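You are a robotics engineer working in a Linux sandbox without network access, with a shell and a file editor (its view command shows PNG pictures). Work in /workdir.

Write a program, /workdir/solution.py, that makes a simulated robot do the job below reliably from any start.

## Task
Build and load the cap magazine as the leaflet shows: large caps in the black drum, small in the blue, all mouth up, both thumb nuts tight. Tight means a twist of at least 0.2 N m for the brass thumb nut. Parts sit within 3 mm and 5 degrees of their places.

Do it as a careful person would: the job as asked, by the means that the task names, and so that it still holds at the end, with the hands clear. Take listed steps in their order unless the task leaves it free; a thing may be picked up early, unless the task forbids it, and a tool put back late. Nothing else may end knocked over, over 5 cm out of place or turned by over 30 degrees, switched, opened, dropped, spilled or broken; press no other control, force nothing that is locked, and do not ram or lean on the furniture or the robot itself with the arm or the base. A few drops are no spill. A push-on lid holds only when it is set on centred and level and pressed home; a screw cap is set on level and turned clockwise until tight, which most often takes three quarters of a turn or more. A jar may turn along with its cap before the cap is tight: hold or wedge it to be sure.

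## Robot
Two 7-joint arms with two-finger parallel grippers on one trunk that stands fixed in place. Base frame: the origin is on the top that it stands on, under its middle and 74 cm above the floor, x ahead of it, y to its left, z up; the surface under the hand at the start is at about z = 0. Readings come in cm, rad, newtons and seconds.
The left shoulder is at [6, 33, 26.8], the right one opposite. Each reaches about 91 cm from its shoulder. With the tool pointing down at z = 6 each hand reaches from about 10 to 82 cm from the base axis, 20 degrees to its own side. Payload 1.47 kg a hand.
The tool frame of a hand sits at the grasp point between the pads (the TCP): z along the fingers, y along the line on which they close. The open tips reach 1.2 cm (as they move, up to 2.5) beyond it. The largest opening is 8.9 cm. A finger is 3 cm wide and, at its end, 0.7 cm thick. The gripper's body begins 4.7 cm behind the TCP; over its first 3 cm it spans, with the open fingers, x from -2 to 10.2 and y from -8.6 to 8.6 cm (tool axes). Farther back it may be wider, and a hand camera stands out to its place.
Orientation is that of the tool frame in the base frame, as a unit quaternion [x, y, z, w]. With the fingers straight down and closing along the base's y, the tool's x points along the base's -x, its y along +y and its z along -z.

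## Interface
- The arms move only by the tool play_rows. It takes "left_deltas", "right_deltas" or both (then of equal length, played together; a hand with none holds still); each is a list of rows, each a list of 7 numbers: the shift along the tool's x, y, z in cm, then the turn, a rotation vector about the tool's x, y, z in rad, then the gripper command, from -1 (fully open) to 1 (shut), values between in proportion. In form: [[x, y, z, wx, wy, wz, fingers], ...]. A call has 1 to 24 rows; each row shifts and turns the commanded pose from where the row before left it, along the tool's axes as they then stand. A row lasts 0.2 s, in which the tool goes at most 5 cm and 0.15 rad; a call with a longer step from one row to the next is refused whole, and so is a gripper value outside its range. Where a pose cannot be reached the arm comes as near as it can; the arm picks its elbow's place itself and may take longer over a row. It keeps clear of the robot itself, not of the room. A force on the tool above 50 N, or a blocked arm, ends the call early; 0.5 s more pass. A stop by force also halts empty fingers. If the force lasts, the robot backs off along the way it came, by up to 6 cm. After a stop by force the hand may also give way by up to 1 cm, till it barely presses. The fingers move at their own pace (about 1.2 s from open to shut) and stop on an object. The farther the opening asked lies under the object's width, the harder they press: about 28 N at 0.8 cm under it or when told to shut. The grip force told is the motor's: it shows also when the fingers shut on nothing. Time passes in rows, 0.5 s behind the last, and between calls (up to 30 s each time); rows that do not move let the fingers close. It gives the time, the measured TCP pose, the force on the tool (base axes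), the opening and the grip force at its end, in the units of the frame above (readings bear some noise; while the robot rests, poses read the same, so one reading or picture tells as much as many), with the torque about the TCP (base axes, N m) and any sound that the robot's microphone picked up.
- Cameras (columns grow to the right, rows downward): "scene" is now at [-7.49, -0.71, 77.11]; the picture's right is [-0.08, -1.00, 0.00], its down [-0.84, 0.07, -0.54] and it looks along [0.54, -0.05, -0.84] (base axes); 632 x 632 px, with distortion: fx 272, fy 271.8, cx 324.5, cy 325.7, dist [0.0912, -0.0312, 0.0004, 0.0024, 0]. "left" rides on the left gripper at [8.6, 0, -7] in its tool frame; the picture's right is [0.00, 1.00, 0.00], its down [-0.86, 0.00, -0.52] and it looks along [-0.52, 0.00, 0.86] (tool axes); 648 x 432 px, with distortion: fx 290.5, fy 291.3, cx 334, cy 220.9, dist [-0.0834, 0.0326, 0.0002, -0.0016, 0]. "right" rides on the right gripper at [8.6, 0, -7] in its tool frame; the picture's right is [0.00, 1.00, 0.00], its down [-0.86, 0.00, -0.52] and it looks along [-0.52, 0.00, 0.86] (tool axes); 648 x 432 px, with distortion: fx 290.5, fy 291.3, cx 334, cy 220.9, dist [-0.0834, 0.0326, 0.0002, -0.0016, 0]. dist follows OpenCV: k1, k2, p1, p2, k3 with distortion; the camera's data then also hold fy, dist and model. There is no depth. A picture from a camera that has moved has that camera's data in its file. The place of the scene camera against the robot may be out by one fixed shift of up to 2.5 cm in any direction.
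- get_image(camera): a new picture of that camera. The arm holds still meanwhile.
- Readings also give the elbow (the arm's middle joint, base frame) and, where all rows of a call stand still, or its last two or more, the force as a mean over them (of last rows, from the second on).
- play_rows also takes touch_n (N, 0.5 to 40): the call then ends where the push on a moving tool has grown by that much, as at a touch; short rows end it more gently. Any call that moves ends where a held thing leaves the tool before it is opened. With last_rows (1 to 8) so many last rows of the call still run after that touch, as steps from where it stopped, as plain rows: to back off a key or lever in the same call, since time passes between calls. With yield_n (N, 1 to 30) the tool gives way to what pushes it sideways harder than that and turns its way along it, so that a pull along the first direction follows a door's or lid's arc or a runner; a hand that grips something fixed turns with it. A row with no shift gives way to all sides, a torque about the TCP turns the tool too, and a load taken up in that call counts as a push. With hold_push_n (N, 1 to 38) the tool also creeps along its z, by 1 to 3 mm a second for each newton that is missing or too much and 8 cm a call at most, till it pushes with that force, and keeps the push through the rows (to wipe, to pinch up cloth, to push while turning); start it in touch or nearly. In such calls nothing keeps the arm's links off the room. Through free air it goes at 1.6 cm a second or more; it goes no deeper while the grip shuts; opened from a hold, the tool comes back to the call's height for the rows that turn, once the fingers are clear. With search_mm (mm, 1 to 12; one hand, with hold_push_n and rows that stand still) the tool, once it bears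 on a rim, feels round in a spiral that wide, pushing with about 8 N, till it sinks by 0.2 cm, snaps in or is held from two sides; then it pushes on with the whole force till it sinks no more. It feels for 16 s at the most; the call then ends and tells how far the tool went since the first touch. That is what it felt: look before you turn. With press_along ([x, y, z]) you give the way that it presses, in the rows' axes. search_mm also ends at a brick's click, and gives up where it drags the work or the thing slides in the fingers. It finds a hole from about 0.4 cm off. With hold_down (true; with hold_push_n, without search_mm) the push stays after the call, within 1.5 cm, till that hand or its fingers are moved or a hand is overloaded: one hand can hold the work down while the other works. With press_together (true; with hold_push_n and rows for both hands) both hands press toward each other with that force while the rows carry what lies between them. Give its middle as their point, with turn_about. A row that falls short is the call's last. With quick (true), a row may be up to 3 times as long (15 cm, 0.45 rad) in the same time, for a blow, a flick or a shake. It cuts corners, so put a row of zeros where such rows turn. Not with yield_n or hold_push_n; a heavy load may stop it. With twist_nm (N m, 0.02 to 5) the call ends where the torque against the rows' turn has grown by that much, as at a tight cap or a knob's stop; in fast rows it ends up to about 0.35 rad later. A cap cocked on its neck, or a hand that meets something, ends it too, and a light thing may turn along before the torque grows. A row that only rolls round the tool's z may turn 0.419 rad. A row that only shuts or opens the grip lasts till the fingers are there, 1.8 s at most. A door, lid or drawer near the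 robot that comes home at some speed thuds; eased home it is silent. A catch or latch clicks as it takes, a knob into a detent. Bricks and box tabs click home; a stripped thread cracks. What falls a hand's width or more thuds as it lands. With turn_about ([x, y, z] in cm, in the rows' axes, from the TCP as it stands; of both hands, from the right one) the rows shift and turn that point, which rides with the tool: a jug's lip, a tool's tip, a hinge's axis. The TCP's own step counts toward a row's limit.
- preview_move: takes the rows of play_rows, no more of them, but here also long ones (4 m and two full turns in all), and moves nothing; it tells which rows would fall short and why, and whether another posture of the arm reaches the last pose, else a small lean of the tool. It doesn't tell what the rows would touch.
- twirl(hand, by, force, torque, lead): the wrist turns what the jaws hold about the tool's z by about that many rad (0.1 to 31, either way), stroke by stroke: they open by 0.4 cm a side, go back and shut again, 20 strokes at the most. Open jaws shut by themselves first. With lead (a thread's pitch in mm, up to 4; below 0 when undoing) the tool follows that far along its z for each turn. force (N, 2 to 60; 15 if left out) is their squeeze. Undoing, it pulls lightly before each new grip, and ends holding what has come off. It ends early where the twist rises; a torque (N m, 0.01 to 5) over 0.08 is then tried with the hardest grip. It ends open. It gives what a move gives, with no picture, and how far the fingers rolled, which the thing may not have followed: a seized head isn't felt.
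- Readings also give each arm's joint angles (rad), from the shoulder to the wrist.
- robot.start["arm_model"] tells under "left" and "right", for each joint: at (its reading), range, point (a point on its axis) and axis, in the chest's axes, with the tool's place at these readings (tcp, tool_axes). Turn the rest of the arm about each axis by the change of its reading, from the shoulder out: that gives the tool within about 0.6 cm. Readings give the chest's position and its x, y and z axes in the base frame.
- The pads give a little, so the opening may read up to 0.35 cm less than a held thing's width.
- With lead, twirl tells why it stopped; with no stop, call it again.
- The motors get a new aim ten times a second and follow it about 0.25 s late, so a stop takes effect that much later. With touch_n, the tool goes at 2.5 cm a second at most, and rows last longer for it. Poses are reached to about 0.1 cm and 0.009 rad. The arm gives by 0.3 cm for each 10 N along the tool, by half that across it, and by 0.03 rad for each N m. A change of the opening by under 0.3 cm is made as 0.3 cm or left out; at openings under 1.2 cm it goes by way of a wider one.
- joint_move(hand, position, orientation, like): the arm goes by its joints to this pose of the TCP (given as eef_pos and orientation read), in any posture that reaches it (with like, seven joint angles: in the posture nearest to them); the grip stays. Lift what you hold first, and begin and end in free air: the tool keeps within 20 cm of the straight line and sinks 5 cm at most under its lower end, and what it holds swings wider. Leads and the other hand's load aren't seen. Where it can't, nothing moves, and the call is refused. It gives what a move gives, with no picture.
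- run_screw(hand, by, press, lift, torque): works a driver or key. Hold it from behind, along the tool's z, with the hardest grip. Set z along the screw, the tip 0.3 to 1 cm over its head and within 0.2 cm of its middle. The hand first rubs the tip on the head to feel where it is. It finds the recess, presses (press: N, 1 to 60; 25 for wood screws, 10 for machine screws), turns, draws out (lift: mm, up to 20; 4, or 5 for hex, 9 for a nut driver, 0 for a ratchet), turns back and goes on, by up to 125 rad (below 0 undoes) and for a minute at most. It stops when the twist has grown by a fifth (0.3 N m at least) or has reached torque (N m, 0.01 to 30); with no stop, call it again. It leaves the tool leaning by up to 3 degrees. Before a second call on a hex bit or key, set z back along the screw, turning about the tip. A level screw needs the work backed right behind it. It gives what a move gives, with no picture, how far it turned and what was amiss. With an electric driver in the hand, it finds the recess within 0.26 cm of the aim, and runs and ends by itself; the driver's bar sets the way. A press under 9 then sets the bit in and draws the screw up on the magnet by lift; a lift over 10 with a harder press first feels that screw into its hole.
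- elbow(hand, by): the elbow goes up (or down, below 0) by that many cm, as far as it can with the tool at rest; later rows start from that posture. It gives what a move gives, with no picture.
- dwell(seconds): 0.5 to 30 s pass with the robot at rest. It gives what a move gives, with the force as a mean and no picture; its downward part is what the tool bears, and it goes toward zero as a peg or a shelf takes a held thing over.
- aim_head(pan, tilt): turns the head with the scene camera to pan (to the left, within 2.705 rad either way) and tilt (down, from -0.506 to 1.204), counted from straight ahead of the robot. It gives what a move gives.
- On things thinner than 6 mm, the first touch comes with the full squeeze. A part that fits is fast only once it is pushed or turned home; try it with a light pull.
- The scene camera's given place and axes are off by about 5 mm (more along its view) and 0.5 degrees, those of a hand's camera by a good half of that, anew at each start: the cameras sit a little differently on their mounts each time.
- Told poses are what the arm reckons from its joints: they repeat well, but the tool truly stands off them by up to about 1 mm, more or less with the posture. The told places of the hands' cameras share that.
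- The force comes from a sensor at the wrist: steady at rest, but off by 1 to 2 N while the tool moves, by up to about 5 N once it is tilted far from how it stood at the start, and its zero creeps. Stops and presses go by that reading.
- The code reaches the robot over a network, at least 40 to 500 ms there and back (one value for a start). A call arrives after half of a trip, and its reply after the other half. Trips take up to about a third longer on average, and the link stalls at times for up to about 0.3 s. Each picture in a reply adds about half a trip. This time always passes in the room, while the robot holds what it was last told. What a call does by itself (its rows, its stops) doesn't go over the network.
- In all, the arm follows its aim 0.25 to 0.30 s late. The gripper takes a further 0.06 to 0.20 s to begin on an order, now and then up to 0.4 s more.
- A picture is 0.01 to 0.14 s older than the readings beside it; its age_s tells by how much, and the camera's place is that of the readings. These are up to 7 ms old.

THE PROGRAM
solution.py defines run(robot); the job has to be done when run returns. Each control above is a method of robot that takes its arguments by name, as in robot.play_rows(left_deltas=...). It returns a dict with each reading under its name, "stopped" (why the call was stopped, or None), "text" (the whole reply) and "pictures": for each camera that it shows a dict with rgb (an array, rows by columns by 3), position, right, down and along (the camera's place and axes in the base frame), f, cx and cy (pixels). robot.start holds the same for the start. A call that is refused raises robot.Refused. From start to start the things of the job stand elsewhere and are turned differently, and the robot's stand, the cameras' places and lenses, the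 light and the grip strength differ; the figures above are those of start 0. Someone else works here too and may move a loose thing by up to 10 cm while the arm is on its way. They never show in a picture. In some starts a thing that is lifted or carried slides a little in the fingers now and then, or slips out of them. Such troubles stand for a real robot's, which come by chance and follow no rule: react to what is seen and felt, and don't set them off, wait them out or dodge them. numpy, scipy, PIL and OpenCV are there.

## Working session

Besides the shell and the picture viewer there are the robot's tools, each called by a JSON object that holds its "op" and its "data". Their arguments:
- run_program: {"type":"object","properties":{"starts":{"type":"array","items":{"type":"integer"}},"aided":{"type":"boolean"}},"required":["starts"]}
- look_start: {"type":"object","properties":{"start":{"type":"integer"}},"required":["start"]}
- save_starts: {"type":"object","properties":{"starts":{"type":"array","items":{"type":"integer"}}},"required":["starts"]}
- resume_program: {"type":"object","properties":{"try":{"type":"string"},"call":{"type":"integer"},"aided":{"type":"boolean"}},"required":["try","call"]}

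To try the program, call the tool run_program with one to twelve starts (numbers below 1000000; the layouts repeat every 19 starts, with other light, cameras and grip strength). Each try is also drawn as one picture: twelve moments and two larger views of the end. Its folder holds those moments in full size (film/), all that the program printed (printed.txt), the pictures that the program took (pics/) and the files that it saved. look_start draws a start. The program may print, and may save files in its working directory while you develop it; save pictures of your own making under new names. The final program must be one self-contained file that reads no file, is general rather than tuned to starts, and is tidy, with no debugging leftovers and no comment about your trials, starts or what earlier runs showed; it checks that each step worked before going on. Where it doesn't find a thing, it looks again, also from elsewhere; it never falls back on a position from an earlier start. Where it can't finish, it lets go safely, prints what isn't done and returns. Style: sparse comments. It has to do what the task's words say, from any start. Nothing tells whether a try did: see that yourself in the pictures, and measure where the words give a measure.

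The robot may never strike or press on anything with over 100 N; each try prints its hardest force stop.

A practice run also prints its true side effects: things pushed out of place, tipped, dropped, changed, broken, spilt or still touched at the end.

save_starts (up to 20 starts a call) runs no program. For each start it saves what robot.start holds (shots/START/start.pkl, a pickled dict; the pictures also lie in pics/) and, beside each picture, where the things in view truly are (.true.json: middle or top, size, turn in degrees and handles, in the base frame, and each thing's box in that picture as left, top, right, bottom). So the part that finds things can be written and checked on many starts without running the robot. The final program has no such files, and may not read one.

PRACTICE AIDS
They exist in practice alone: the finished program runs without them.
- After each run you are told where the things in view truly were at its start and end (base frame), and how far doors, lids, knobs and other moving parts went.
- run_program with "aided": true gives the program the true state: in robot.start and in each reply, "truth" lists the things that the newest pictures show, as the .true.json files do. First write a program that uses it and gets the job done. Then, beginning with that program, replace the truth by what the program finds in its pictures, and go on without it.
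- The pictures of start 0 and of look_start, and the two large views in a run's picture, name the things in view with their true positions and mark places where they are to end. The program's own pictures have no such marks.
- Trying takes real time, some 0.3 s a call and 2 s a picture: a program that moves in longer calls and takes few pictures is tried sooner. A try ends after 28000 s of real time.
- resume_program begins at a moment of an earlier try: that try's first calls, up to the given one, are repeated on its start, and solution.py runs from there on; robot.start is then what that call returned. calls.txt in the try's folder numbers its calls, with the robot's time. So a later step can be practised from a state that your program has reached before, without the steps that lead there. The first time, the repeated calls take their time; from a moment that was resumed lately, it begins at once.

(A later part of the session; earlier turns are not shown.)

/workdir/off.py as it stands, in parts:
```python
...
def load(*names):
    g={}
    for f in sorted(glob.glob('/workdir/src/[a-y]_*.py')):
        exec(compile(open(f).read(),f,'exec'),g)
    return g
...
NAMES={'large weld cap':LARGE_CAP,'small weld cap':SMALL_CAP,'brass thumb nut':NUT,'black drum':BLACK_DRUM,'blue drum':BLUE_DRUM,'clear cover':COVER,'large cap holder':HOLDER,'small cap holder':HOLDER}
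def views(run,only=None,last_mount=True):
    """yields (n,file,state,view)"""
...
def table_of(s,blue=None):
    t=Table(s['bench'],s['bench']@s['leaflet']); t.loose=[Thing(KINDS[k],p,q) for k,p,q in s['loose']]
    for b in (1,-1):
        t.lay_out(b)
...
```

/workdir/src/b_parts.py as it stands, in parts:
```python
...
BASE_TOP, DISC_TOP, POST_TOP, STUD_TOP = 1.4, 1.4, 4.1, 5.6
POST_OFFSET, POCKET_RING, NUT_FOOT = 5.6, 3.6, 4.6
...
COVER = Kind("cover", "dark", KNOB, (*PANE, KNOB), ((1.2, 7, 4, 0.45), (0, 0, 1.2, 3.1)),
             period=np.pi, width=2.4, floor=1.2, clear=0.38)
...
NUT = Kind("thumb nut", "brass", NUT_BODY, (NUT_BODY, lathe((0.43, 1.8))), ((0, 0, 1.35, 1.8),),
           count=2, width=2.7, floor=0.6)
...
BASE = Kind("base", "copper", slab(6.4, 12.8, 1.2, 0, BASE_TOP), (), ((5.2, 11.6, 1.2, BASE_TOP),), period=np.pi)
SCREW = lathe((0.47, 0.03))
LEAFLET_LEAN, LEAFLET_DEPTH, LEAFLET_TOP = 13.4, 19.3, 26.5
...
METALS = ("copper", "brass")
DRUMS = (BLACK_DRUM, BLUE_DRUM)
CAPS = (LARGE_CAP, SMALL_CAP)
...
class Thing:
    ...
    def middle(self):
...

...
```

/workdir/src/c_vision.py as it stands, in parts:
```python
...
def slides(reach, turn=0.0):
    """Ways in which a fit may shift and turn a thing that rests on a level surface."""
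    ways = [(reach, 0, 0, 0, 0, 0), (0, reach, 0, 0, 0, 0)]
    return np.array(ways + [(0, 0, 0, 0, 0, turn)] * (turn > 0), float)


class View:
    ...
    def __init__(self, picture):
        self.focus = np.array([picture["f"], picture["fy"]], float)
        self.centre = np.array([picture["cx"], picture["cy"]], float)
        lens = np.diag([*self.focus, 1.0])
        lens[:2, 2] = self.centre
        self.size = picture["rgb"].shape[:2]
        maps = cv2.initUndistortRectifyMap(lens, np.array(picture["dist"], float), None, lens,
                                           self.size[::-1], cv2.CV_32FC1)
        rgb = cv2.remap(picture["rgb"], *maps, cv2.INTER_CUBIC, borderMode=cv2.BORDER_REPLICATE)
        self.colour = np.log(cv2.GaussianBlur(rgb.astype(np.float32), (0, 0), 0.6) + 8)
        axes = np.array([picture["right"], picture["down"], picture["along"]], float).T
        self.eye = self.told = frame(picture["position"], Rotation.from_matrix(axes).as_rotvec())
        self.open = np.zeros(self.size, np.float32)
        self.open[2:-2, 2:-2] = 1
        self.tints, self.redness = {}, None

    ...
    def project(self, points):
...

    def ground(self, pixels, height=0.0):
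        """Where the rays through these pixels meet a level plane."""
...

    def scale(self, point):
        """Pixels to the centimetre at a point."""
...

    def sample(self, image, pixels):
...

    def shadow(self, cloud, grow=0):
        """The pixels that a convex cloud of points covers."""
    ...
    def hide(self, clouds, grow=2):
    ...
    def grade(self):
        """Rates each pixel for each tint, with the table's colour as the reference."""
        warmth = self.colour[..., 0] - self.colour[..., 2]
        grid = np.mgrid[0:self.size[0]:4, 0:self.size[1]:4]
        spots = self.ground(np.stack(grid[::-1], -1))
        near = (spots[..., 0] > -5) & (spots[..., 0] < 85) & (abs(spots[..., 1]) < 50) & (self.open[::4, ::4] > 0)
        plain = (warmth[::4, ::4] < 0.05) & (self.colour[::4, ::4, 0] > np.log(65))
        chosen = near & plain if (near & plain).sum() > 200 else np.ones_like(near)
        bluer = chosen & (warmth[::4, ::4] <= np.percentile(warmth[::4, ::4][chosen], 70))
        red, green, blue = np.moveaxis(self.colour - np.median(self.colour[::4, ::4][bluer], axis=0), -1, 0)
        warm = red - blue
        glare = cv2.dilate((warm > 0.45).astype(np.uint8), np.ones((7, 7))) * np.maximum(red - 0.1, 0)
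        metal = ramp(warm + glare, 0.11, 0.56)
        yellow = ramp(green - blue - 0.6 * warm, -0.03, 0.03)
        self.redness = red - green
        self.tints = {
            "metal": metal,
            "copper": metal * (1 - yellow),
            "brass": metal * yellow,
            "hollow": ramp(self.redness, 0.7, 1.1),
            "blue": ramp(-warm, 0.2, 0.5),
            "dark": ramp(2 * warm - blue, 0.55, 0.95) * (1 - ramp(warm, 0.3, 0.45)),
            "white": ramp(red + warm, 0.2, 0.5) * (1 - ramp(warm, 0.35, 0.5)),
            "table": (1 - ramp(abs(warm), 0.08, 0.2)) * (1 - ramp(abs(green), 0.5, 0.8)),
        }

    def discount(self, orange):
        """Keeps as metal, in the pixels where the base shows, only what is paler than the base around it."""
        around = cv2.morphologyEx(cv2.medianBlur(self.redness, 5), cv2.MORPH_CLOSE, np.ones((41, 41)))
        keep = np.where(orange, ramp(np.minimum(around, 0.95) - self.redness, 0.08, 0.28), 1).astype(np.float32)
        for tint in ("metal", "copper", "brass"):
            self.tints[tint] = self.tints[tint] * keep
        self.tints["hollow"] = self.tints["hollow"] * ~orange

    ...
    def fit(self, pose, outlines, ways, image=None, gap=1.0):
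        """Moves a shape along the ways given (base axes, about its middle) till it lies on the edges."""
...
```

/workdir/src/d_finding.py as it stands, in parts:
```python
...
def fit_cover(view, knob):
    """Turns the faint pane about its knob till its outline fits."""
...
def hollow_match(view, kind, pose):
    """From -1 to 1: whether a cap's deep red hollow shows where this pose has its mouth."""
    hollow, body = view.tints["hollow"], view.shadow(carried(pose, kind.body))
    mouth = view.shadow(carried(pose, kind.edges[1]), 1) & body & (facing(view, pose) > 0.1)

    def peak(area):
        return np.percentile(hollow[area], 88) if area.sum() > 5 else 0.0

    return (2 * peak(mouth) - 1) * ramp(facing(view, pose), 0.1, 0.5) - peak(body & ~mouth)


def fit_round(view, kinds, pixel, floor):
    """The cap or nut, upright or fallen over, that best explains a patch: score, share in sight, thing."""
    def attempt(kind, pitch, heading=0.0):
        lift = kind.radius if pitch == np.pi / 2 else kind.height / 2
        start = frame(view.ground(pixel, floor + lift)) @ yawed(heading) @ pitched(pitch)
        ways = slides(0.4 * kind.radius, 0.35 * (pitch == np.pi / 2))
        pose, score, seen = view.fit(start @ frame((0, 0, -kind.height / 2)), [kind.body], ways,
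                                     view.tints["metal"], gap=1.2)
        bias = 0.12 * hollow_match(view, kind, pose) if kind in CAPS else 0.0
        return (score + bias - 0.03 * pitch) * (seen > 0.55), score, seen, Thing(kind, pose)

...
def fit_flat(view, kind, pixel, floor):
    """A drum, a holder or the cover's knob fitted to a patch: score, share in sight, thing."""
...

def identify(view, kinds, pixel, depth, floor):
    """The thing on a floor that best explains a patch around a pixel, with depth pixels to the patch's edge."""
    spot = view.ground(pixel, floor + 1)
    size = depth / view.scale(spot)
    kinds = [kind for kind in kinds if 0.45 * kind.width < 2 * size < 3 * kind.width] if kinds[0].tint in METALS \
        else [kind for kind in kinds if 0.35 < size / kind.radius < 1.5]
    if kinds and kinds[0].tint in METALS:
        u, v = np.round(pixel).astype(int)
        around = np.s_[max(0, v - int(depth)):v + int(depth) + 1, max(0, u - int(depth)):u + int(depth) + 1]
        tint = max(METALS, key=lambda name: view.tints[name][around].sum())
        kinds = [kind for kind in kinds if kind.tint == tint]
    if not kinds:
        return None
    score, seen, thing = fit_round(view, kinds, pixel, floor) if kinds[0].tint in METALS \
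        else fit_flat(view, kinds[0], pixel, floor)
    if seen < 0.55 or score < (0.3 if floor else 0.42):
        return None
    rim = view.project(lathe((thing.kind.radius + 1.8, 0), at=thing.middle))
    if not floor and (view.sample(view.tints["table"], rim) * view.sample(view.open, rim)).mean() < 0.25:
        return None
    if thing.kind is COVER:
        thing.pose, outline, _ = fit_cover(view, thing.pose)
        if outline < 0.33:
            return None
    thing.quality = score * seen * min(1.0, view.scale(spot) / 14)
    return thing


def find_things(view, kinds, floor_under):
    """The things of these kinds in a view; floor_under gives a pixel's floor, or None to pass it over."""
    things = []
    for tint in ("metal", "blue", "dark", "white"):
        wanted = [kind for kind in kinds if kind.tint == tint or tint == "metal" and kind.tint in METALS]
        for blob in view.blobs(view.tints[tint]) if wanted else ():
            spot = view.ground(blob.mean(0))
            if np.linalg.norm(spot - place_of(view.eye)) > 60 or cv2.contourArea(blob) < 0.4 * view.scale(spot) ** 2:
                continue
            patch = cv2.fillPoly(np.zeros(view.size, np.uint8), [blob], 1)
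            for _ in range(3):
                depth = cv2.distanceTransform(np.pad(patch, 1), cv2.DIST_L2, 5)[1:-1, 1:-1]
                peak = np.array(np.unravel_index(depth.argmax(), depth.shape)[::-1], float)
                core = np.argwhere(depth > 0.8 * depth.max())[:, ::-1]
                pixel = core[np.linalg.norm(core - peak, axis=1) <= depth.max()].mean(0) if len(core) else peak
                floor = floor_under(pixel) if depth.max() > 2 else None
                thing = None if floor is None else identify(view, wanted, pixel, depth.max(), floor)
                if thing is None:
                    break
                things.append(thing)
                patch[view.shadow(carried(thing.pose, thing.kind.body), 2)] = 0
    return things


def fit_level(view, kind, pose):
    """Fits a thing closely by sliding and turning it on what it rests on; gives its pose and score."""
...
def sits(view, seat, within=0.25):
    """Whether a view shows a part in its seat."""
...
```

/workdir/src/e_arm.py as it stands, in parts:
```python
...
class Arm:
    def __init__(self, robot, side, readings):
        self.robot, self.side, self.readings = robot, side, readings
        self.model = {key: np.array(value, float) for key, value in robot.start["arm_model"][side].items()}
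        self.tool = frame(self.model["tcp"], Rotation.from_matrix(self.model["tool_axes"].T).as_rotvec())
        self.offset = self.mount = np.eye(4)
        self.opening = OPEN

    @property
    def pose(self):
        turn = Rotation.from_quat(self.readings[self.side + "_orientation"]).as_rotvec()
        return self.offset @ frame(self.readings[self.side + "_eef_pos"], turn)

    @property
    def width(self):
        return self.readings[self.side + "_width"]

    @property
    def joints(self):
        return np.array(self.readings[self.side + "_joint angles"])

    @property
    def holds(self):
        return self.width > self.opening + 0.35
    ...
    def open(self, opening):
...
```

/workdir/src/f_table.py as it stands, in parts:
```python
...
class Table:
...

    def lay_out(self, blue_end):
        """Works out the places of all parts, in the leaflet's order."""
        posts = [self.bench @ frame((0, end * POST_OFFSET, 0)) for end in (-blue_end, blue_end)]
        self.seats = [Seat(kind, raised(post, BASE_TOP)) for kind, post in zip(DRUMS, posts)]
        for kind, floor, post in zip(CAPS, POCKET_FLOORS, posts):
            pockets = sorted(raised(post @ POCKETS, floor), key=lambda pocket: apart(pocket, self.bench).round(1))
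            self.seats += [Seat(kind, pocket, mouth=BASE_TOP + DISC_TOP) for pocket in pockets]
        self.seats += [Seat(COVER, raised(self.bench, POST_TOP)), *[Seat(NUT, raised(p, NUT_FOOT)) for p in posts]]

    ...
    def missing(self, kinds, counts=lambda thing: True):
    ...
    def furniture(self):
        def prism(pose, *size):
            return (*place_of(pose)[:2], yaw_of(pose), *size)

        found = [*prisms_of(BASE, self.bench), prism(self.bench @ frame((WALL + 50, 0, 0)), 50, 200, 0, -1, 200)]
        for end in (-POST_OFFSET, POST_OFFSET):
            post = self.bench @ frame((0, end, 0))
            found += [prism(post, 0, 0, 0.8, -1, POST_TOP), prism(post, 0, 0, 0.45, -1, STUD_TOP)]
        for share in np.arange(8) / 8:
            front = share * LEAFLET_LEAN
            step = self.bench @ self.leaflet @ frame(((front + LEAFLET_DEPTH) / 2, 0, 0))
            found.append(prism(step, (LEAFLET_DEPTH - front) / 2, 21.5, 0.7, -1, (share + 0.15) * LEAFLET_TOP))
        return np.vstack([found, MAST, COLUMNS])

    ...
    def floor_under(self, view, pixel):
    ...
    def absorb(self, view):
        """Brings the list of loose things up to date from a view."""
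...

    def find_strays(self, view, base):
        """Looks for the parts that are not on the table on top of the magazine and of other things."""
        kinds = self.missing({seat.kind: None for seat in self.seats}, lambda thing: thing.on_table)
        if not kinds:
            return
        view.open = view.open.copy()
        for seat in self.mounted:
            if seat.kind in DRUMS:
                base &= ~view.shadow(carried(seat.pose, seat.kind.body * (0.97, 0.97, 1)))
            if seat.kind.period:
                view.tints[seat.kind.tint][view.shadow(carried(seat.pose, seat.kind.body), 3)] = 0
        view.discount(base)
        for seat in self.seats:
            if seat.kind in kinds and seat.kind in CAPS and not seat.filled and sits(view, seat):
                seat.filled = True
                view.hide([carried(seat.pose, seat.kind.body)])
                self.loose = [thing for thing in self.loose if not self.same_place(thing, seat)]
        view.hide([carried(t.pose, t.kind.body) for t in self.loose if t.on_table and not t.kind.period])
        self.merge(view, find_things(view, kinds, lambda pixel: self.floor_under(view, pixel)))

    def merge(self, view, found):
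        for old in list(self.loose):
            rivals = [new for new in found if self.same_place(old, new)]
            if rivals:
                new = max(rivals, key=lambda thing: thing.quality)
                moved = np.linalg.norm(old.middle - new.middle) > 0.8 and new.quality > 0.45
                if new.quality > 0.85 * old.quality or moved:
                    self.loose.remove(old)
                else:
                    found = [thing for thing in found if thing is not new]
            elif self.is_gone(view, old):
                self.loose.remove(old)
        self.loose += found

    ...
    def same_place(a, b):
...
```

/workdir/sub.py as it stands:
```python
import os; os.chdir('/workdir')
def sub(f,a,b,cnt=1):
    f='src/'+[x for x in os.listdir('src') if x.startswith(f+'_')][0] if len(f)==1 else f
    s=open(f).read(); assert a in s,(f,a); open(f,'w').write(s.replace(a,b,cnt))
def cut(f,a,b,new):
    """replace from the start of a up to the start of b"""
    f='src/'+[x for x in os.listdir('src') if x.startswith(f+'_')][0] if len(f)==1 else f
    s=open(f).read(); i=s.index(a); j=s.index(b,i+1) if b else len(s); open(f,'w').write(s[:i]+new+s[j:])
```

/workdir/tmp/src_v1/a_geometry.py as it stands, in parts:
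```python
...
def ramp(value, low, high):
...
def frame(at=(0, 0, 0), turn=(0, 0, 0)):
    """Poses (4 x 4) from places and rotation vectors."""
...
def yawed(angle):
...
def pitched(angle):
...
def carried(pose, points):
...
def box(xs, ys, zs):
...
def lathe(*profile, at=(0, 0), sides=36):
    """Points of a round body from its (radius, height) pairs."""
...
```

View /workdir/tmp/a.png

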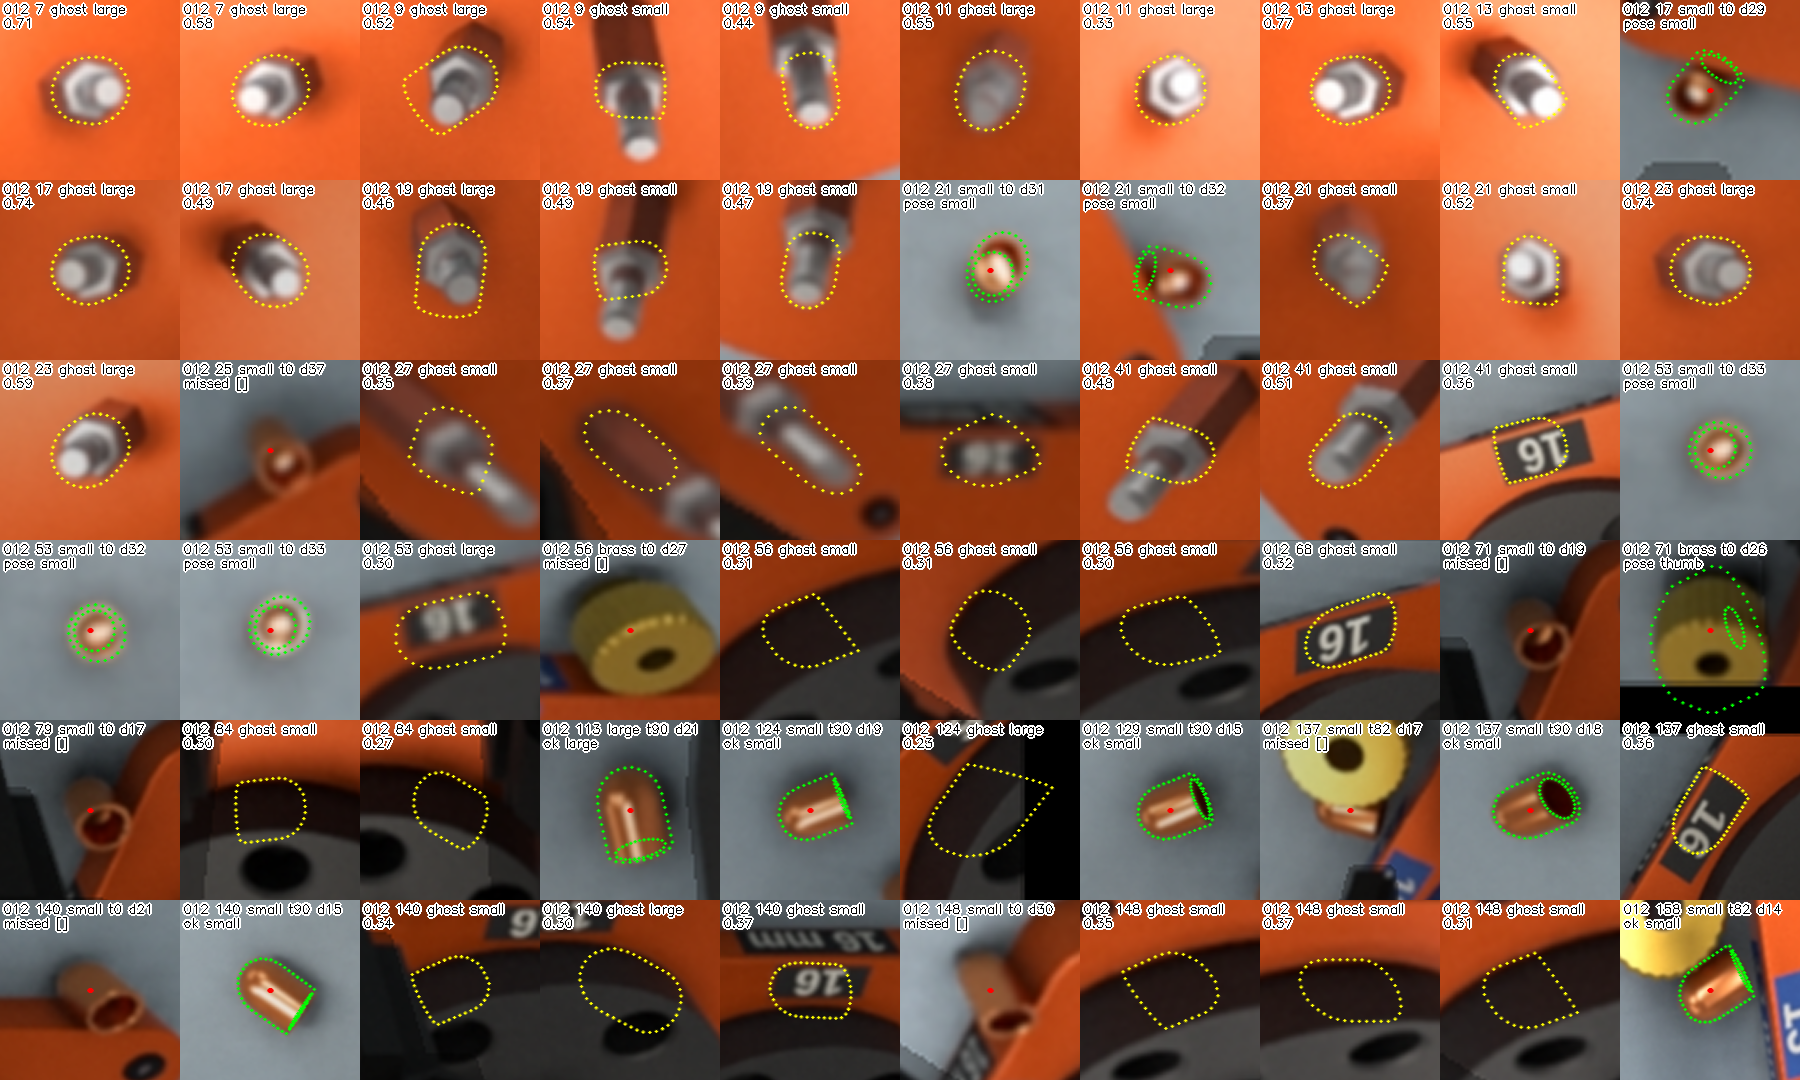

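```bash
cd /workdir && cat > tmp/feat.py <<'EOF'
import sys; sys.path.insert(0,'/workdir')
from off import *
rows=[]
for run in sys.argv[1:]:
  last=pickle.load(open(glob.glob(f'/workdir/runs/{run}*')[0]+'/states.pkl','rb')).popitem()[1]
  for n,f,s,v in views(run):
    if s.get('load') or not s['truth']: continue
    tb=table_of(s); tb.bench=last['bench']; tb.loose=[t for t in tb.loose if t.kind.period]; old=list(tb.loose)
    tb.absorb(v)
    c=v.colour; m=(v.tints['table']>.8)&(v.open>0); ref=np.median(c[m],axis=0)
    for x in tb.loose:
        if x in old or x.kind.period: continue
        real=any(np.linalg.norm(np.array(t['centre'][:2])-x.middle[:2])<1.2 for t in s['truth'])
        if not real and x.on_table: continue
        a=v.shadow(carried(x.pose,x.kind.body))&(v.open>0); d=c[a]-ref
        rows.append((real,x.on_table,x.kind is NUT,np.median(d[:,0]-d[:,2]),np.median(d[:,0]),np.percentile(d[:,0],80)))
R=np.array(rows,float); np.save('tmp/feat.npy',R)
for name,m in (('real table',(R[:,0]>0)&(R[:,1]>0)&(R[:,2]==0)),('nut',(R[:,0]>0)&(R[:,2]>0)),('real raised',(R[:,0]>0)&(R[:,1]==0)),('ghost',R[:,0]==0)):
    if m.any(): print(name,m.sum(),[np.percentile(R[m,k],(0,5,50,95,100)) for k in (3,4,5)])
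print(R[(R[:,0]==0)&(R[:,3]>.45)][:,3:])
EOF
python tmp/feat.py 012 010 009
```

```text
real table 445 [array([0.34, 0.57, 0.86, 0.98, 1.53]), array([-0.42, -0.26, -0.07,  0.14,  0.34]), array([-0.29, -0.12,  0.1 ,  0.34,  0.54])]
nut 69 [array([0.48, 0.61, 1.11, 1.25, 1.28]), array([-0.32, -0.2 ,  0.12,  0.49,  0.59]), array([-0.21, -0.09,  0.25,  0.51,  0.63])]
real raised 22 [array([0.42, 0.48, 0.67, 1.22, 1.29]), array([-1.46, -1.4 , -0.23,  0.12,  0.14]), array([-1.39, -1.26,  0.08,  0.33,  0.43])]
ghost 149 [array([0.17, 0.22, 0.4 , 0.89, 1.93]), array([-1.42, -1.27, -0.07,  0.36,  0.63]), array([-1.22, -1.16,  0.1 ,  0.49,  0.64])]
[[ 0.46 -0.06 -0.  ]
 [ 0.49 -0.04  0.07]
 [ 0.96 -0.19 -0.06]
 [ 0.53  0.06  0.13]
 [ 0.69 -0.15 -0.01]
 [ 0.71 -0.28 -0.07]
 [ 0.48 -1.23 -1.21]
 [ 0.59 -1.22 -1.13]
 [ 0.72 -1.24 -0.83]
 [ 0.67 -1.33 -0.83]
 [ 0.54 -1.23 -1.2 ]
 [ 0.54 -1.26 -1.22]
 [ 0.48 -1.2  -1.16]
 [ 0.87  0.08  0.2 ]
 [ 0.62 -1.23 -1.2 ]
 [ 0.52 -1.19 -1.16]
 [ 0.58 -1.13 -0.68]
 [ 0.65 -0.2   0.05]
 [ 0.68 -0.22  0.06]
 [ 0.7  -0.24  0.01]
 [ 0.48 -1.13 -0.74]
 [ 0.53 -0.89 -0.73]
 [ 0.52  0.01  0.11]
 [ 0.49 -0.27 -0.01]
 [ 1.06  0.52  0.52]
 [ 1.45  0.5   0.52]
 [ 0.47  0.27  0.38]
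 [ 0.76 -0.19 -0.01]
 [ 0.52  0.07  0.31]
 [ 0.53  0.31  0.46]
 [ 0.81  0.63  0.64]
 [ 0.69  0.62  0.62]
 [ 0.47  0.06  0.33]
 [ 0.49  0.3   0.46]
 [ 0.54  0.08  0.35]
 [ 0.54  0.33  0.49]
 [ 0.5  -1.42 -0.84]
 [ 0.57 -0.12  0.03]
 [ 0.57 -0.9  -0.77]
 [ 0.51 -1.16 -1.09]
 [ 0.5  -0.55 -0.39]
 [ 0.7  -1.04 -0.61]
 [ 0.71 -0.87 -0.51]
 [ 0.71 -1.07 -0.66]
 [ 0.69 -1.06 -0.59]
 [ 0.73 -0.93 -0.49]
 [ 0.46 -1.4  -1.01]
 [ 0.46 -0.01  0.07]
 [ 1.    0.49  0.49]
 [ 0.46  0.21  0.4 ]
 [ 1.2   0.54  0.54]
 [ 0.84 -0.04  0.09]
 [ 0.69  0.    0.19]
 [ 0.9  -0.13 -0.03]
 [ 0.76 -0.03  0.15]
 [ 0.83  0.02  0.19]
 [ 0.98 -0.21 -0.07]
 [ 0.77 -0.14 -0.09]
 [ 0.77 -0.21 -0.09]
 [ 0.47 -1.2  -1.16]
 [ 0.57 -1.06 -0.56]
 [ 0.55 -1.27 -0.62]
 [ 0.59 -1.17 -0.51]
 [ 0.64 -1.32 -0.6 ]
 [ 0.63 -1.3  -0.62]
 [ 0.78 -0.05 -0.03]
 [ 0.8  -0.04 -0.02]
 [ 1.93 -0.    0.03]]
```

```bash
cd /workdir && python - <<'EOF'
from sub import *
sub('c','''        self.redness = red - green
''','''        self.redness, self.light = red - green, red
''')
sub('c','self.tints, self.redness = {}, None','self.tints, self.redness, self.light = {}, None, None')
sub('c','''        """Keeps as metal, in the pixels where the base shows, only what is paler than the base around it."""''','''        """Keeps as metal only what is not dark and, in the pixels where the base shows, paler than the base."""''')
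sub('c','''        for tint in ("metal", "copper", "brass"):
            self.tints[tint] = self.tints[tint] * keep
''','''        keep *= ramp(self.light, -0.9, -0.55)
        for tint in ("metal", *METALS):
            self.tints[tint] = self.tints[tint] * keep
''')
sub('b','SCREW = lathe','POST = lathe((0.85, BASE_TOP), (0.85, POST_TOP), (0.45, STUD_TOP))\nSCREW = lathe')
cut('f','    def find_strays','    def merge','''    def find_strays(self, view, base):
        """Looks for the parts that are not on the table on top of the magazine and of other things."""
        kinds = self.missing({seat.kind: None for seat in self.seats}, lambda thing: thing.on_table)
        if not kinds:
            return
        view.open = view.open.copy()
        for seat in self.seats:
            if seat.kind in kinds and seat.kind in CAPS and not seat.filled and sits(view, seat):
                seat.filled = True
                view.hide([carried(seat.pose, seat.kind.body)])
                self.loose = [thing for thing in self.loose if not self.same_place(thing, seat)]
            if seat.filled and seat.kind in DRUMS:
                base &= ~view.shadow(carried(seat.pose, seat.kind.body * (0.97, 0.97, 1)))
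            if seat.filled and seat.kind.period:
                view.tints[seat.kind.tint][view.shadow(carried(seat.pose, seat.kind.body), 3)] = 0
        view.discount(base)
        view.hide([carried(post, POST) for post in self.posts])
        view.hide([carried(t.pose, t.kind.body) for t in self.loose if t.on_table and not t.kind.period])
        self.merge(view, find_things(view, kinds, lambda pixel: self.floor_under(view, pixel)))

''')
sub('f','''    def lay_out(self, blue_end):
        """Works out the places of all parts, in the leaflet's order."""
        posts = [self.bench @ frame((0, end * POST_OFFSET, 0)) for end in (-blue_end, blue_end)]
''','''    @property
    def posts(self):
        return self.bench @ frame(box((0,), (-POST_OFFSET, POST_OFFSET), (0,)))

    def lay_out(self, blue_end):
        """Works out the places of all parts, in the leaflet's order."""
        posts = self.posts[::int(blue_end)]
''')
sub('f','''        for end in (-POST_OFFSET, POST_OFFSET):
            post = self.bench @ frame((0, end, 0))
''','''        for post in self.posts:
''')
sub('d','return (score + bias - 0.03 * pitch) * (seen > 0.55)','return (score + bias - 0.014 * pitch ** 2) * (seen > 0.55)')
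cut('d','def identify','def find_things','''def identify(view, kinds, pixel, depth, floor):
    """The thing on a floor that best explains a patch around a pixel, with depth pixels to the patch's edge."""
    spot = view.ground(pixel, floor + 1)
    size = depth / view.scale(spot)
    core = pixel + depth * box((-0.6, -0.3, 0, 0.3, 0.6), (-0.6, -0.3, 0, 0.3, 0.6), (0,))[:, :2]
    if kinds[0].tint in METALS:
        tint = max(METALS, key=lambda name: view.sample(view.tints[name], core).sum())
        kinds = [kind for kind in kinds if kind.tint == tint and 0.45 < size / kind.radius < 3]
        if not kinds or np.median(view.sample(view.warmth, core)) < 0.3 + 0.2 * (floor > 0):
            return None
        score, seen, thing = fit_round(view, kinds, pixel, floor)
    elif 0.35 < size / kinds[0].radius < 1.5:
        score, seen, thing = fit_flat(view, kinds[0], pixel, floor)
    else:
        return None
    if seen < 0.55 or score < (0.33 if floor else 0.42):
        return None
    rim = view.project(lathe((thing.kind.radius + 1.8, 0), at=thing.middle))
    if not floor and (view.sample(view.tints["table"], rim) * view.sample(view.open, rim)).mean() < 0.25:
        return None
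    if thing.kind is COVER:
        thing.pose, outline, _ = fit_cover(view, thing.pose)
        if outline < 0.33:
            return None
    thing.quality = score * seen * min(1.0, view.scale(spot) / 14)
    return thing


''')
sub('c','self.redness, self.light = red - green, red','self.redness, self.light, self.warmth = red - green, red, warm')
sub('c','self.tints, self.redness, self.light = {}, None, None','self.tints = self.redness = self.light = self.warmth = None')
EOF
grep -n "for tint in (\"metal\", \"blue\"" -A3 src/d_finding.py; time python tmp/reg.py 012 010 009
```

```text
142:    for tint in ("metal", "blue", "dark", "white"):
143-        wanted = [kind for kind in kinds if kind.tint == tint or tint == "metal" and kind.tint in METALS]
144-        for blob in view.blobs(view.tints[tint]) if wanted else ():
145-            spot = view.ground(blob.mean(0))
('far', 'lying', '', 'missed') 1
('far', 'lying', '', 'ok') 21
('far', 'lying', 'raised', 'off') 1
('far', 'lying', 'raised', 'ok') 2
('far', 'up', '', 'kind') 1
('far', 'up', '', 'missed') 6
('far', 'up', '', 'off') 1
('far', 'up', '', 'ok') 269
('far', 'up', '', 'pose') 12
('far', 'up', 'raised', 'missed') 1
('far', 'up', 'raised', 'pose') 8
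('ghost', np.False_) 4
('near', 'lying', '', 'missed') 1
('near', 'lying', '', 'ok') 8
('near', 'lying', 'raised', 'ok') 1
('near', 'up', '', 'missed') 4
('near', 'up', '', 'off') 1
('near', 'up', '', 'ok') 79
('near', 'up', '', 'pose') 3
('near', 'up', 'raised', 'off') 2
('near', 'up', 'raised', 'pose') 4
s per view 0.8346997568429995 59
real	1m50.566s
user	1m49.945s
sys	0m1.413s
```

View /workdir/tmp/a.png

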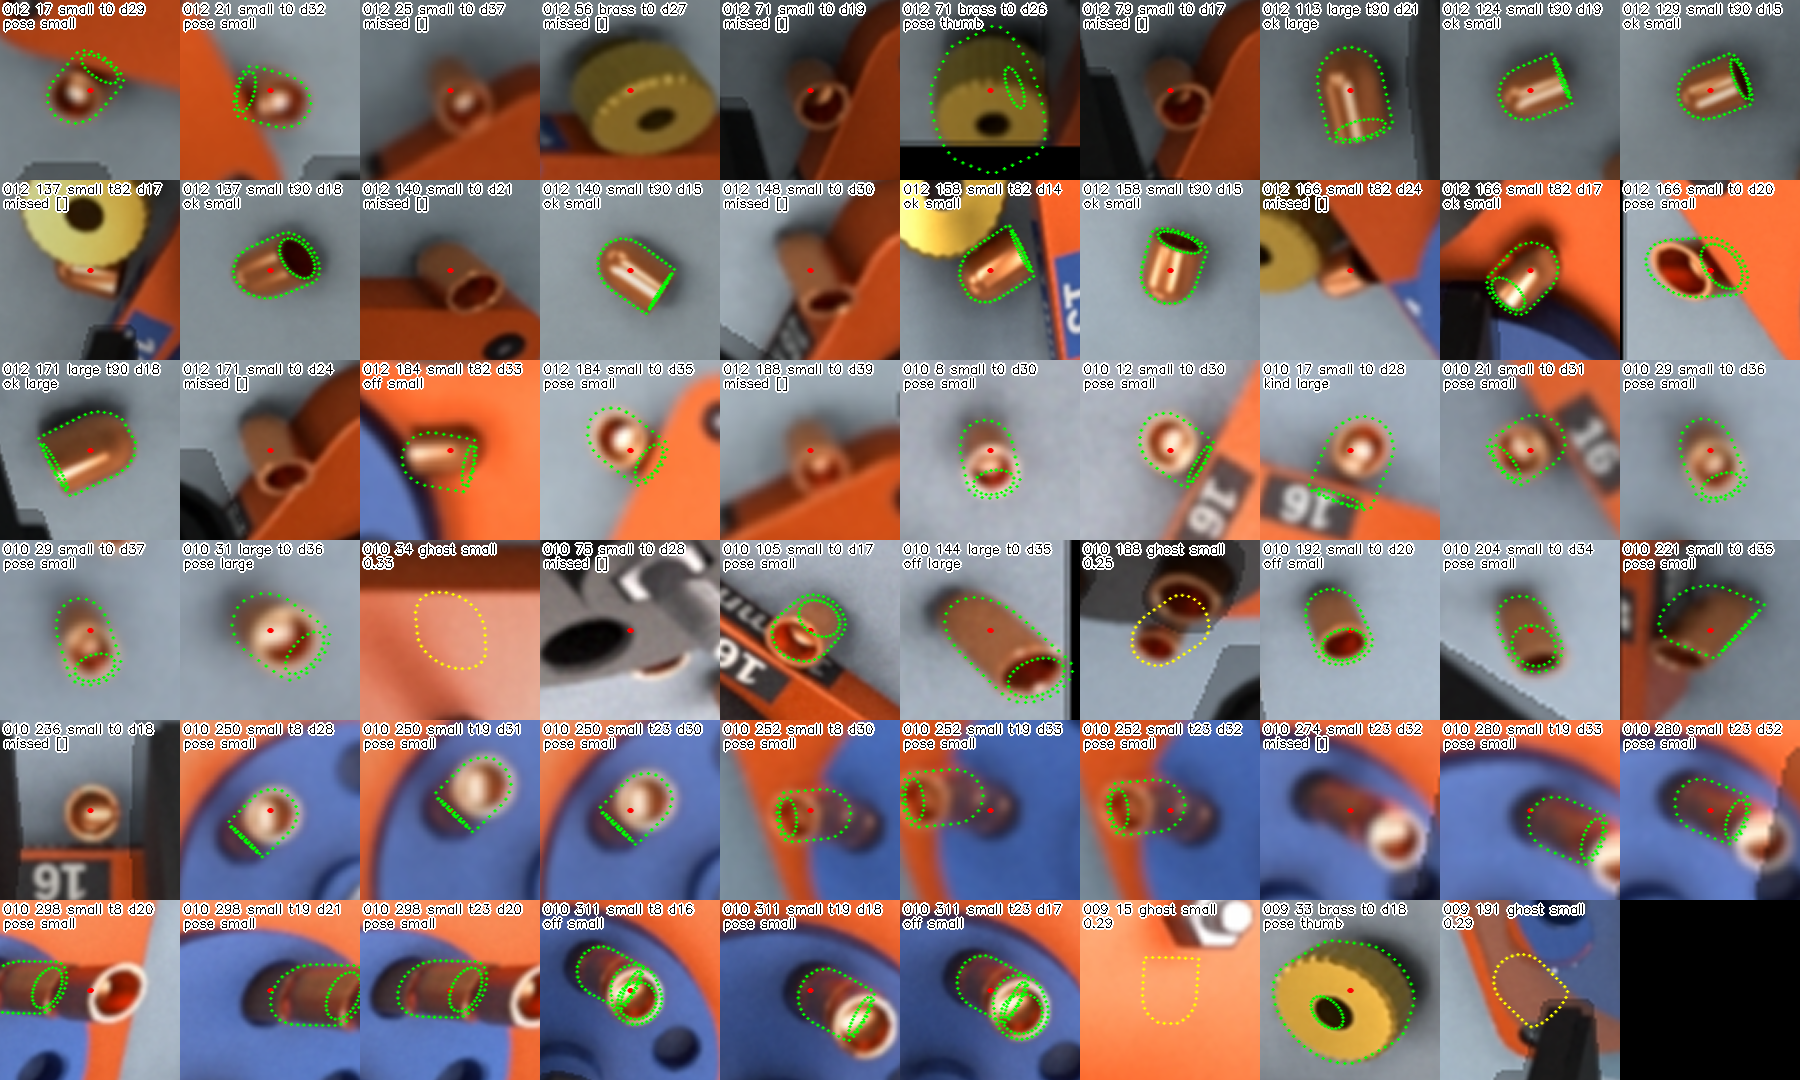

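```bash
cd /workdir && python - <<'EOF'
from sub import *
sub('d','''hollow, body = view.tints["hollow"], view.shadow(carried(pose, kind.body))''','''hollow, body = view.tints["hollow"], view.shadow(carried(pose, kind.body)) & (view.open > 0)''')
EOF
cat > tmp/feat.py <<'EOF'
import sys; sys.path.insert(0,'/workdir')
import off
from off import *
G=fit_round.__globals__
rows=[]; cur={}
def fr(view,kinds,pixel,floor):
    def attempt(kind, pitch, heading=0.0):
        lift = kind.radius if pitch == np.pi / 2 else kind.height / 2
        start = frame(view.ground(pixel, floor + lift)) @ yawed(heading) @ pitched(pitch)
        ways = slides(0.4 * kind.radius, 0.35 * (pitch == np.pi / 2))
        pose, score, seen = view.fit(start @ frame((0, 0, -kind.height / 2)), [kind.body], ways, view.tints["metal"], gap=1.2)
        h=hollow_match(view, kind, pose) if kind in CAPS else 0.0
        return (score+.12*h)*(seen>.55), score, h, seen, Thing(kind,pose)
    groups=[[attempt(k,0.) for k in kinds],[attempt(k,np.pi/2,h) for k in kinds for h in np.arange(6)*np.pi/3],[attempt(k,np.pi) for k in kinds]]
    best=[max(g,key=lambda f:f[0]) for g in groups]
    r=old(view,kinds,pixel,floor)
    T=[t for t in cur['truth'] if t['name'] in NAMES and np.linalg.norm(np.array(t['centre'][:2])-r[2].middle[:2])<1.1]
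    if T and not floor and T[0]['centre'][2]<1.3 and r[0]>.42 and r[1]>.55:
        rows.append((T[0]['tilt']>45,kinds[0] is NUT,view.scale(r[2].middle),*[x for b in best for x in (b[1],b[2],b[3],fit_level(view,b[4].kind,b[4].pose)[1])]))
    return r
old=G['fit_round']; G['fit_round']=fr
for run in sys.argv[1:]:
  last=pickle.load(open(glob.glob(f'/workdir/runs/{run}*')[0]+'/states.pkl','rb')).popitem()[1]
  for n,f,s,v in views(run):
    if s.get('load') or not s['truth']: continue
    tb=table_of(s); tb.bench=last['bench']; tb.find_strays=lambda *a:None; cur['truth']=s['truth']
    tb.absorb(v)
np.save('tmp/feat.npy',np.array(rows,float))
EOF
time python tmp/feat.py 012 010 009; python - <<'EOF'
import numpy as np
np.set_printoptions(precision=2,suppress=True,linewidth=170)
R=np.load('/workdir/tmp/feat.npy')
up=R[:,3]+.12*R[:,4]; ly=R[:,7]+.12*R[:,8]; inv=R[:,11]+.12*R[:,12]
print('lying: scale | up score h seen fine | lying ... ');print(R[R[:,0]>0][:,2:11])
print('upright, rival close');print(R[(R[:,0]==0)&(np.maximum(ly,inv-.08)>up-0.0)][:,1:])
print(np.percentile(R[(R[:,0]==0)][:,6],(0,2,5,10,25,50)))
EOF
```

```text
Traceback (most recent call last):
  File "/workdir/tmp/feat.py", line 27, in <module>
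    tb.absorb(v)
    ~~~~~~~~~^^^
  File "/workdir/src/f_table.py", line 94, in absorb
    found = find_things(view, LOOSE, lambda pixel: 0.0)
  File "/workdir/src/d_finding.py", line 155, in find_things
    thing = None if floor is None else identify(view, wanted, pixel, depth.max(), floor)
                                       ~~~~~~~~^^^^^^^^^^^^^^^^^^^^^^^^^^^^^^^^^^^^^^^^^
  File "/workdir/src/d_finding.py", line 121, in identify
    score, seen, thing = fit_round(view, kinds, pixel, floor)
                         ~~~~~~~~~^^^^^^^^^^^^^^^^^^^^^^^^^^^
  File "/workdir/tmp/feat.py", line 19, in fr
    rows.append((T[0]['tilt']>45,kinds[0] is NUT,view.scale(r[2].middle),*[x for b in best for x in (b[1],b[2],b[3],fit_level(view,b[4].kind,b[4].pose)[1])]))
                                                                                                                    ~~~~~~~~~^^^^^^^^^^^^^^^^^^^^^^^^^^
  File "/workdir/src/d_finding.py", line 170, in fit_level
    pose, score, seen = view.fit(pose, edges, slides(0.2, turn))
                                              ~~~~~~^^^^^^^^^^^
  File "/workdir/src/c_vision.py", line 7, in slides
    return np.array(ways + [(0, 0, 0, 0, 0, turn)] * (turn > 0), float)
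                           ~~~~~~~~~~~~~~~~~~~~~~~~^~~~~~~~~~~~
TypeError: can't multiply sequence by non-int of type 'numpy.bool'

real	0m1.574s
user	0m1.543s
sys	0m0.176s
Traceback (most recent call last):
  File "<stdin>", line 4, in <module>
IndexError: index 7 is out of bounds for axis 1 with size 6
```

```bash
cd /workdir && python - <<'EOF'
from sub import *
sub('c','''    ways = [(reach, 0, 0, 0, 0, 0), (0, reach, 0, 0, 0, 0)]
    return np.array(ways + [(0, 0, 0, 0, 0, turn)] * (turn > 0), float)
''','''    return np.diag([reach, reach, 0, 0, 0, float(turn)])[[0, 1, 5] if turn else [0, 1]]
''')
EOF
time python tmp/feat.py 012 010 009; python - <<'EOF'
import numpy as np
np.set_printoptions(precision=2,suppress=True,linewidth=170)
R=np.load('/workdir/tmp/feat.npy')
up=R[:,3]+.12*R[:,4]; ly=R[:,7]+.12*R[:,8]; inv=R[:,11]+.12*R[:,12]
print('lying: scale | up score h seen fine | lying ... ');print(R[R[:,0]>0][:,2:11])
print('upright, rival close');print(R[(R[:,0]==0)&(np.maximum(ly,inv-.08)>up+0.02)][:,1:])
print(np.percentile(R[(R[:,0]==0)][:,6],(0,2,5,10,25,50)))
EOF
```

```text
lying: scale | up score h seen fine | lying ... 
[[19.23  0.48 -1.    0.96  0.56  0.73 -0.04  0.82  0.74]
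 [14.68  0.4  -1.    1.    0.65  0.61 -0.    1.    0.74]
 [14.62  0.4  -1.    1.    0.64  0.62 -0.    1.    0.74]
 [17.05  0.56 -1.    0.82  0.61  0.8  -0.    0.73  0.73]
 [17.41  0.35 -1.    0.98  0.63  0.78 -0.    0.9   0.74]
 [14.74  0.57 -1.    1.    0.63  0.78 -0.    1.    0.71]
 [14.64  0.48 -1.    0.56  0.62  0.55 -0.    0.63  0.67]
 [15.79  0.38 -1.    1.    0.59  0.75 -0.14  1.    0.71]
 [ 9.28  0.6  -0.7   1.    0.6   0.87 -0.    1.    0.73]
 [19.45  0.39 -1.    1.    0.64  0.82  0.58  1.    0.79]
 [19.25  0.59 -2.    1.    0.66  0.83  1.    1.    0.79]
 [17.44  0.45 -0.59  0.61  0.61  0.55 -0.02  0.59  0.64]
 [22.42  0.32 -1.    0.67  0.45  0.71 -0.    0.73  0.74]
 [21.95  0.32 -1.    1.    0.55  0.69 -0.12  1.    0.72]
 [13.35  0.43 -0.87  1.    0.61  0.84 -0.    1.    0.75]
 [23.44  0.36 -0.31  1.    0.55  0.5  -0.29  0.94  0.72]
 [20.61  0.42 -1.78  1.    0.63  0.82  0.91  1.    0.79]
 [13.8   0.09 -1.45  0.65  0.7   0.43  0.08  0.57  0.69]
 [12.35  0.37 -1.    1.    0.65  0.52 -0.    1.    0.74]
 [12.77  0.52 -2.    1.    0.68  0.65  1.    1.    0.8 ]
 [17.17  0.37 -1.    1.    0.54  0.73 -0.    1.    0.77]
 [15.09  0.67 -1.77  0.59  0.73  0.74 -0.38  0.58  0.72]
 [10.58  0.49 -0.95  0.51  0.    0.77  1.    0.62  0.83]
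 [18.14  0.34 -1.22  0.84  0.49  0.45  0.61  0.72  0.77]
 [ 8.85  0.43 -1.    0.82  0.64  0.52 -0.    0.75  0.78]
 [ 9.32  0.5  -1.    1.    0.69  0.78 -0.    1.    0.75]
 [ 9.72  0.54 -1.    1.    0.62  0.85 -0.47  1.    0.75]
 [ 9.68  0.5  -1.    1.    0.69  0.84 -0.    1.    0.76]
 [ 9.07  0.53 -1.    1.    0.69  0.86 -0.    1.    0.75]
 [ 9.11  0.64 -1.    1.    0.69  0.8  -0.    1.    0.74]
 [ 8.97  0.42 -1.5   0.73  0.73  0.49  0.99  0.67  0.76]
 [10.    0.71 -1.    1.    0.68  0.81 -0.    1.    0.73]
 [10.21  0.48 -1.    0.8   0.63  0.8  -0.    0.66  0.7 ]
 [ 9.93  0.55 -1.    1.    0.68  0.86 -0.34  1.    0.78]
 [ 9.07  0.75 -2.    1.    0.73  0.88  1.    1.    0.82]
 [ 7.9   0.59 -1.    1.    0.71  0.84 -0.    1.    0.74]
 [ 9.68  0.45 -1.    0.91  0.72  0.6  -0.22  0.74  0.72]
 [ 9.69  0.5  -1.    1.    0.68  0.82 -0.2   1.    0.72]
 [ 8.7   0.78 -1.    1.    0.71  0.89 -0.    1.    0.75]
 [ 8.29  0.47 -1.    1.    0.66  0.84 -0.    1.    0.74]
 [ 8.61  0.6  -1.    0.97  0.69  0.81 -0.    0.88  0.74]
 [ 8.58  0.78 -1.    1.    0.7   0.84 -0.    1.    0.76]
 [ 8.13  0.51 -1.    1.    0.7   0.77 -0.    1.    0.71]
 [10.06  0.59 -1.    0.45  0.    0.77 -0.    0.6   0.74]
 [ 9.4   0.61 -1.    1.    0.7   0.82 -0.02  1.    0.75]
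 [ 9.27  0.55 -1.    1.    0.68  0.82 -0.17  1.    0.74]
 [ 9.13  0.58 -1.    1.    0.67  0.82 -0.16  1.    0.73]]
upright, rival close
[[ 0.    7.66  0.78 -0.78  0.67  0.77  0.8  -0.    0.75  0.79  0.65 -0.    0.75  0.78]
 [ 0.    8.42  0.83 -1.    0.42  0.    0.82 -0.    0.57  0.74  0.52 -0.    0.62  0.73]
 [ 0.   10.62  0.68 -0.64  0.62  0.61  0.76 -0.    0.57  0.73  0.34 -0.    0.71  0.72]
 [ 0.    9.06  0.78 -1.    1.    0.67  0.63 -0.    1.    0.57  0.77 -0.    1.    0.65]
 [ 0.    9.35  0.78 -1.    1.    0.66  0.52 -0.    1.    0.54  0.78 -0.    1.    0.67]
 [ 0.    9.02  0.82 -1.    1.    0.66  0.58 -0.1   1.    0.54  0.81 -0.    1.    0.63]
 [ 1.   18.08  0.63  0.    0.65  0.76  0.66  0.    0.65  0.68  0.51  0.    0.66  0.67]
 [ 0.   20.9   0.27  0.    0.68  0.74  0.43 -0.15  0.59  0.    0.45 -1.    0.6   0.79]
 [ 0.    9.27  0.83 -1.    0.58  0.73  0.63 -0.    0.56  0.69  0.83 -0.    0.59  0.7 ]
 [ 0.    8.23  0.82 -1.    0.96  0.77  0.82 -0.    0.96  0.74  0.79 -0.    0.97  0.75]
 [ 1.   10.07  0.73  0.    0.79  0.76  0.77  0.    0.78  0.69  0.64  0.    0.82  0.68]
 [ 0.   10.21  0.81 -0.73  1.    0.73  0.79 -0.    1.    0.67  0.77 -0.    1.    0.69]
 [ 0.   11.31  0.73 -0.61  0.6   0.68  0.73 -0.    0.56  0.64  0.7  -0.    0.63  0.64]
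 [ 0.   10.62  0.78 -1.    0.81  0.73  0.75 -0.31  0.67  0.72  0.75 -0.    0.82  0.72]
 [ 0.   14.28  0.5  -1.    0.45  0.61  0.54 -0.37  0.56  0.61  0.65 -0.    0.57  0.66]
 [ 0.   11.43  0.73 -1.    0.86  0.74  0.75 -0.27  0.57  0.68  0.68 -0.    0.86  0.71]
 [ 1.   13.26  0.68  0.    1.    0.75  0.7   0.    1.    0.7   0.52  0.    1.    0.69]
 [ 0.    9.96  0.8  -1.    0.75  0.74  0.75 -0.    0.68  0.71  0.79 -0.    0.75  0.73]
 [ 0.    9.1   0.82 -0.74  1.    0.77  0.75 -0.    1.    0.73  0.81 -0.    1.    0.75]
 [ 0.    9.85  0.81 -1.    1.    0.7   0.66 -0.    1.    0.68  0.79 -0.    1.    0.7 ]
 [ 0.    9.8   0.79 -1.    1.    0.69  0.57 -0.    1.    0.6   0.79 -0.    1.    0.67]
 [ 0.    9.63  0.81 -1.    1.    0.65  0.58 -0.    1.    0.6   0.8  -0.    1.    0.65]
 [ 0.    8.94  0.8  -1.    1.    0.73  0.63 -0.    1.    0.73  0.81 -0.    1.    0.71]
 [ 0.    9.29  0.75 -0.93  1.    0.74  0.76 -0.    1.    0.67  0.71 -0.    1.    0.71]
 [ 0.    9.24  0.74 -1.    1.    0.72  0.73 -0.    1.    0.64  0.71 -0.    1.    0.7 ]
 [ 0.    8.75  0.68 -0.52  1.    0.74  0.68 -0.    1.    0.68  0.63 -0.    1.    0.7 ]
 [ 0.   13.35  0.47 -0.82  0.67  0.62  0.51 -0.    0.65  0.73  0.43 -0.    0.7   0.71]
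 [ 0.   17.4   0.56 -1.    0.62  0.54  0.61 -0.    0.66  0.67  0.43 -0.    0.68  0.65]
 [ 0.   19.77  0.41 -1.    0.43  0.    0.22 -0.52  0.57  0.36  0.43 -0.    0.55  0.6 ]
 [ 0.   14.19  0.45 -0.9   0.42  0.    0.51 -0.    0.57  0.69  0.27 -0.    0.62  0.73]
 [ 0.   10.4   0.76 -0.88  1.    0.79  0.72 -0.    1.    0.79  0.72 -0.    1.    0.78]
 [ 0.   12.86  0.38 -0.83  0.45  0.    0.53 -0.    0.56  0.67  0.25 -0.    0.57  0.68]
 [ 0.   16.44  0.65 -0.95  0.78  0.76  0.62 -0.    0.65  0.73  0.57 -0.    0.58  0.71]
 [ 0.   14.57  0.59 -1.    0.61  0.68  0.73 -0.    0.61  0.7   0.57 -0.    0.61  0.7 ]
 [ 0.    7.88  0.45  1.    0.59  0.84  0.79 -2.    0.58  0.77  0.83 -1.    0.56  0.84]
 [ 1.   19.55  0.72  0.    1.    0.8   0.78  0.    1.    0.71  0.44  0.    1.    0.72]
 [ 0.   21.27  0.46 -1.    0.6   0.53  0.57 -0.    0.61  0.69  0.44 -0.    0.6   0.65]
 [ 0.   10.49  0.56 -0.6   0.74  0.81  0.53 -0.    0.83  0.82  0.44 -0.    0.76  0.79]
 [ 0.    7.65  0.68 -1.    0.55  0.71  0.68 -0.    0.56  0.76  0.52 -0.    0.47  0.78]
 [ 0.   10.53  0.58 -0.6   0.62  0.    0.57 -0.    0.67  0.76  0.32 -0.    0.7   0.78]]
[0.   0.61 0.7  0.72 0.74 0.77]
real	3m24.858s
user	3m22.213s
sys	0m1.120s
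```

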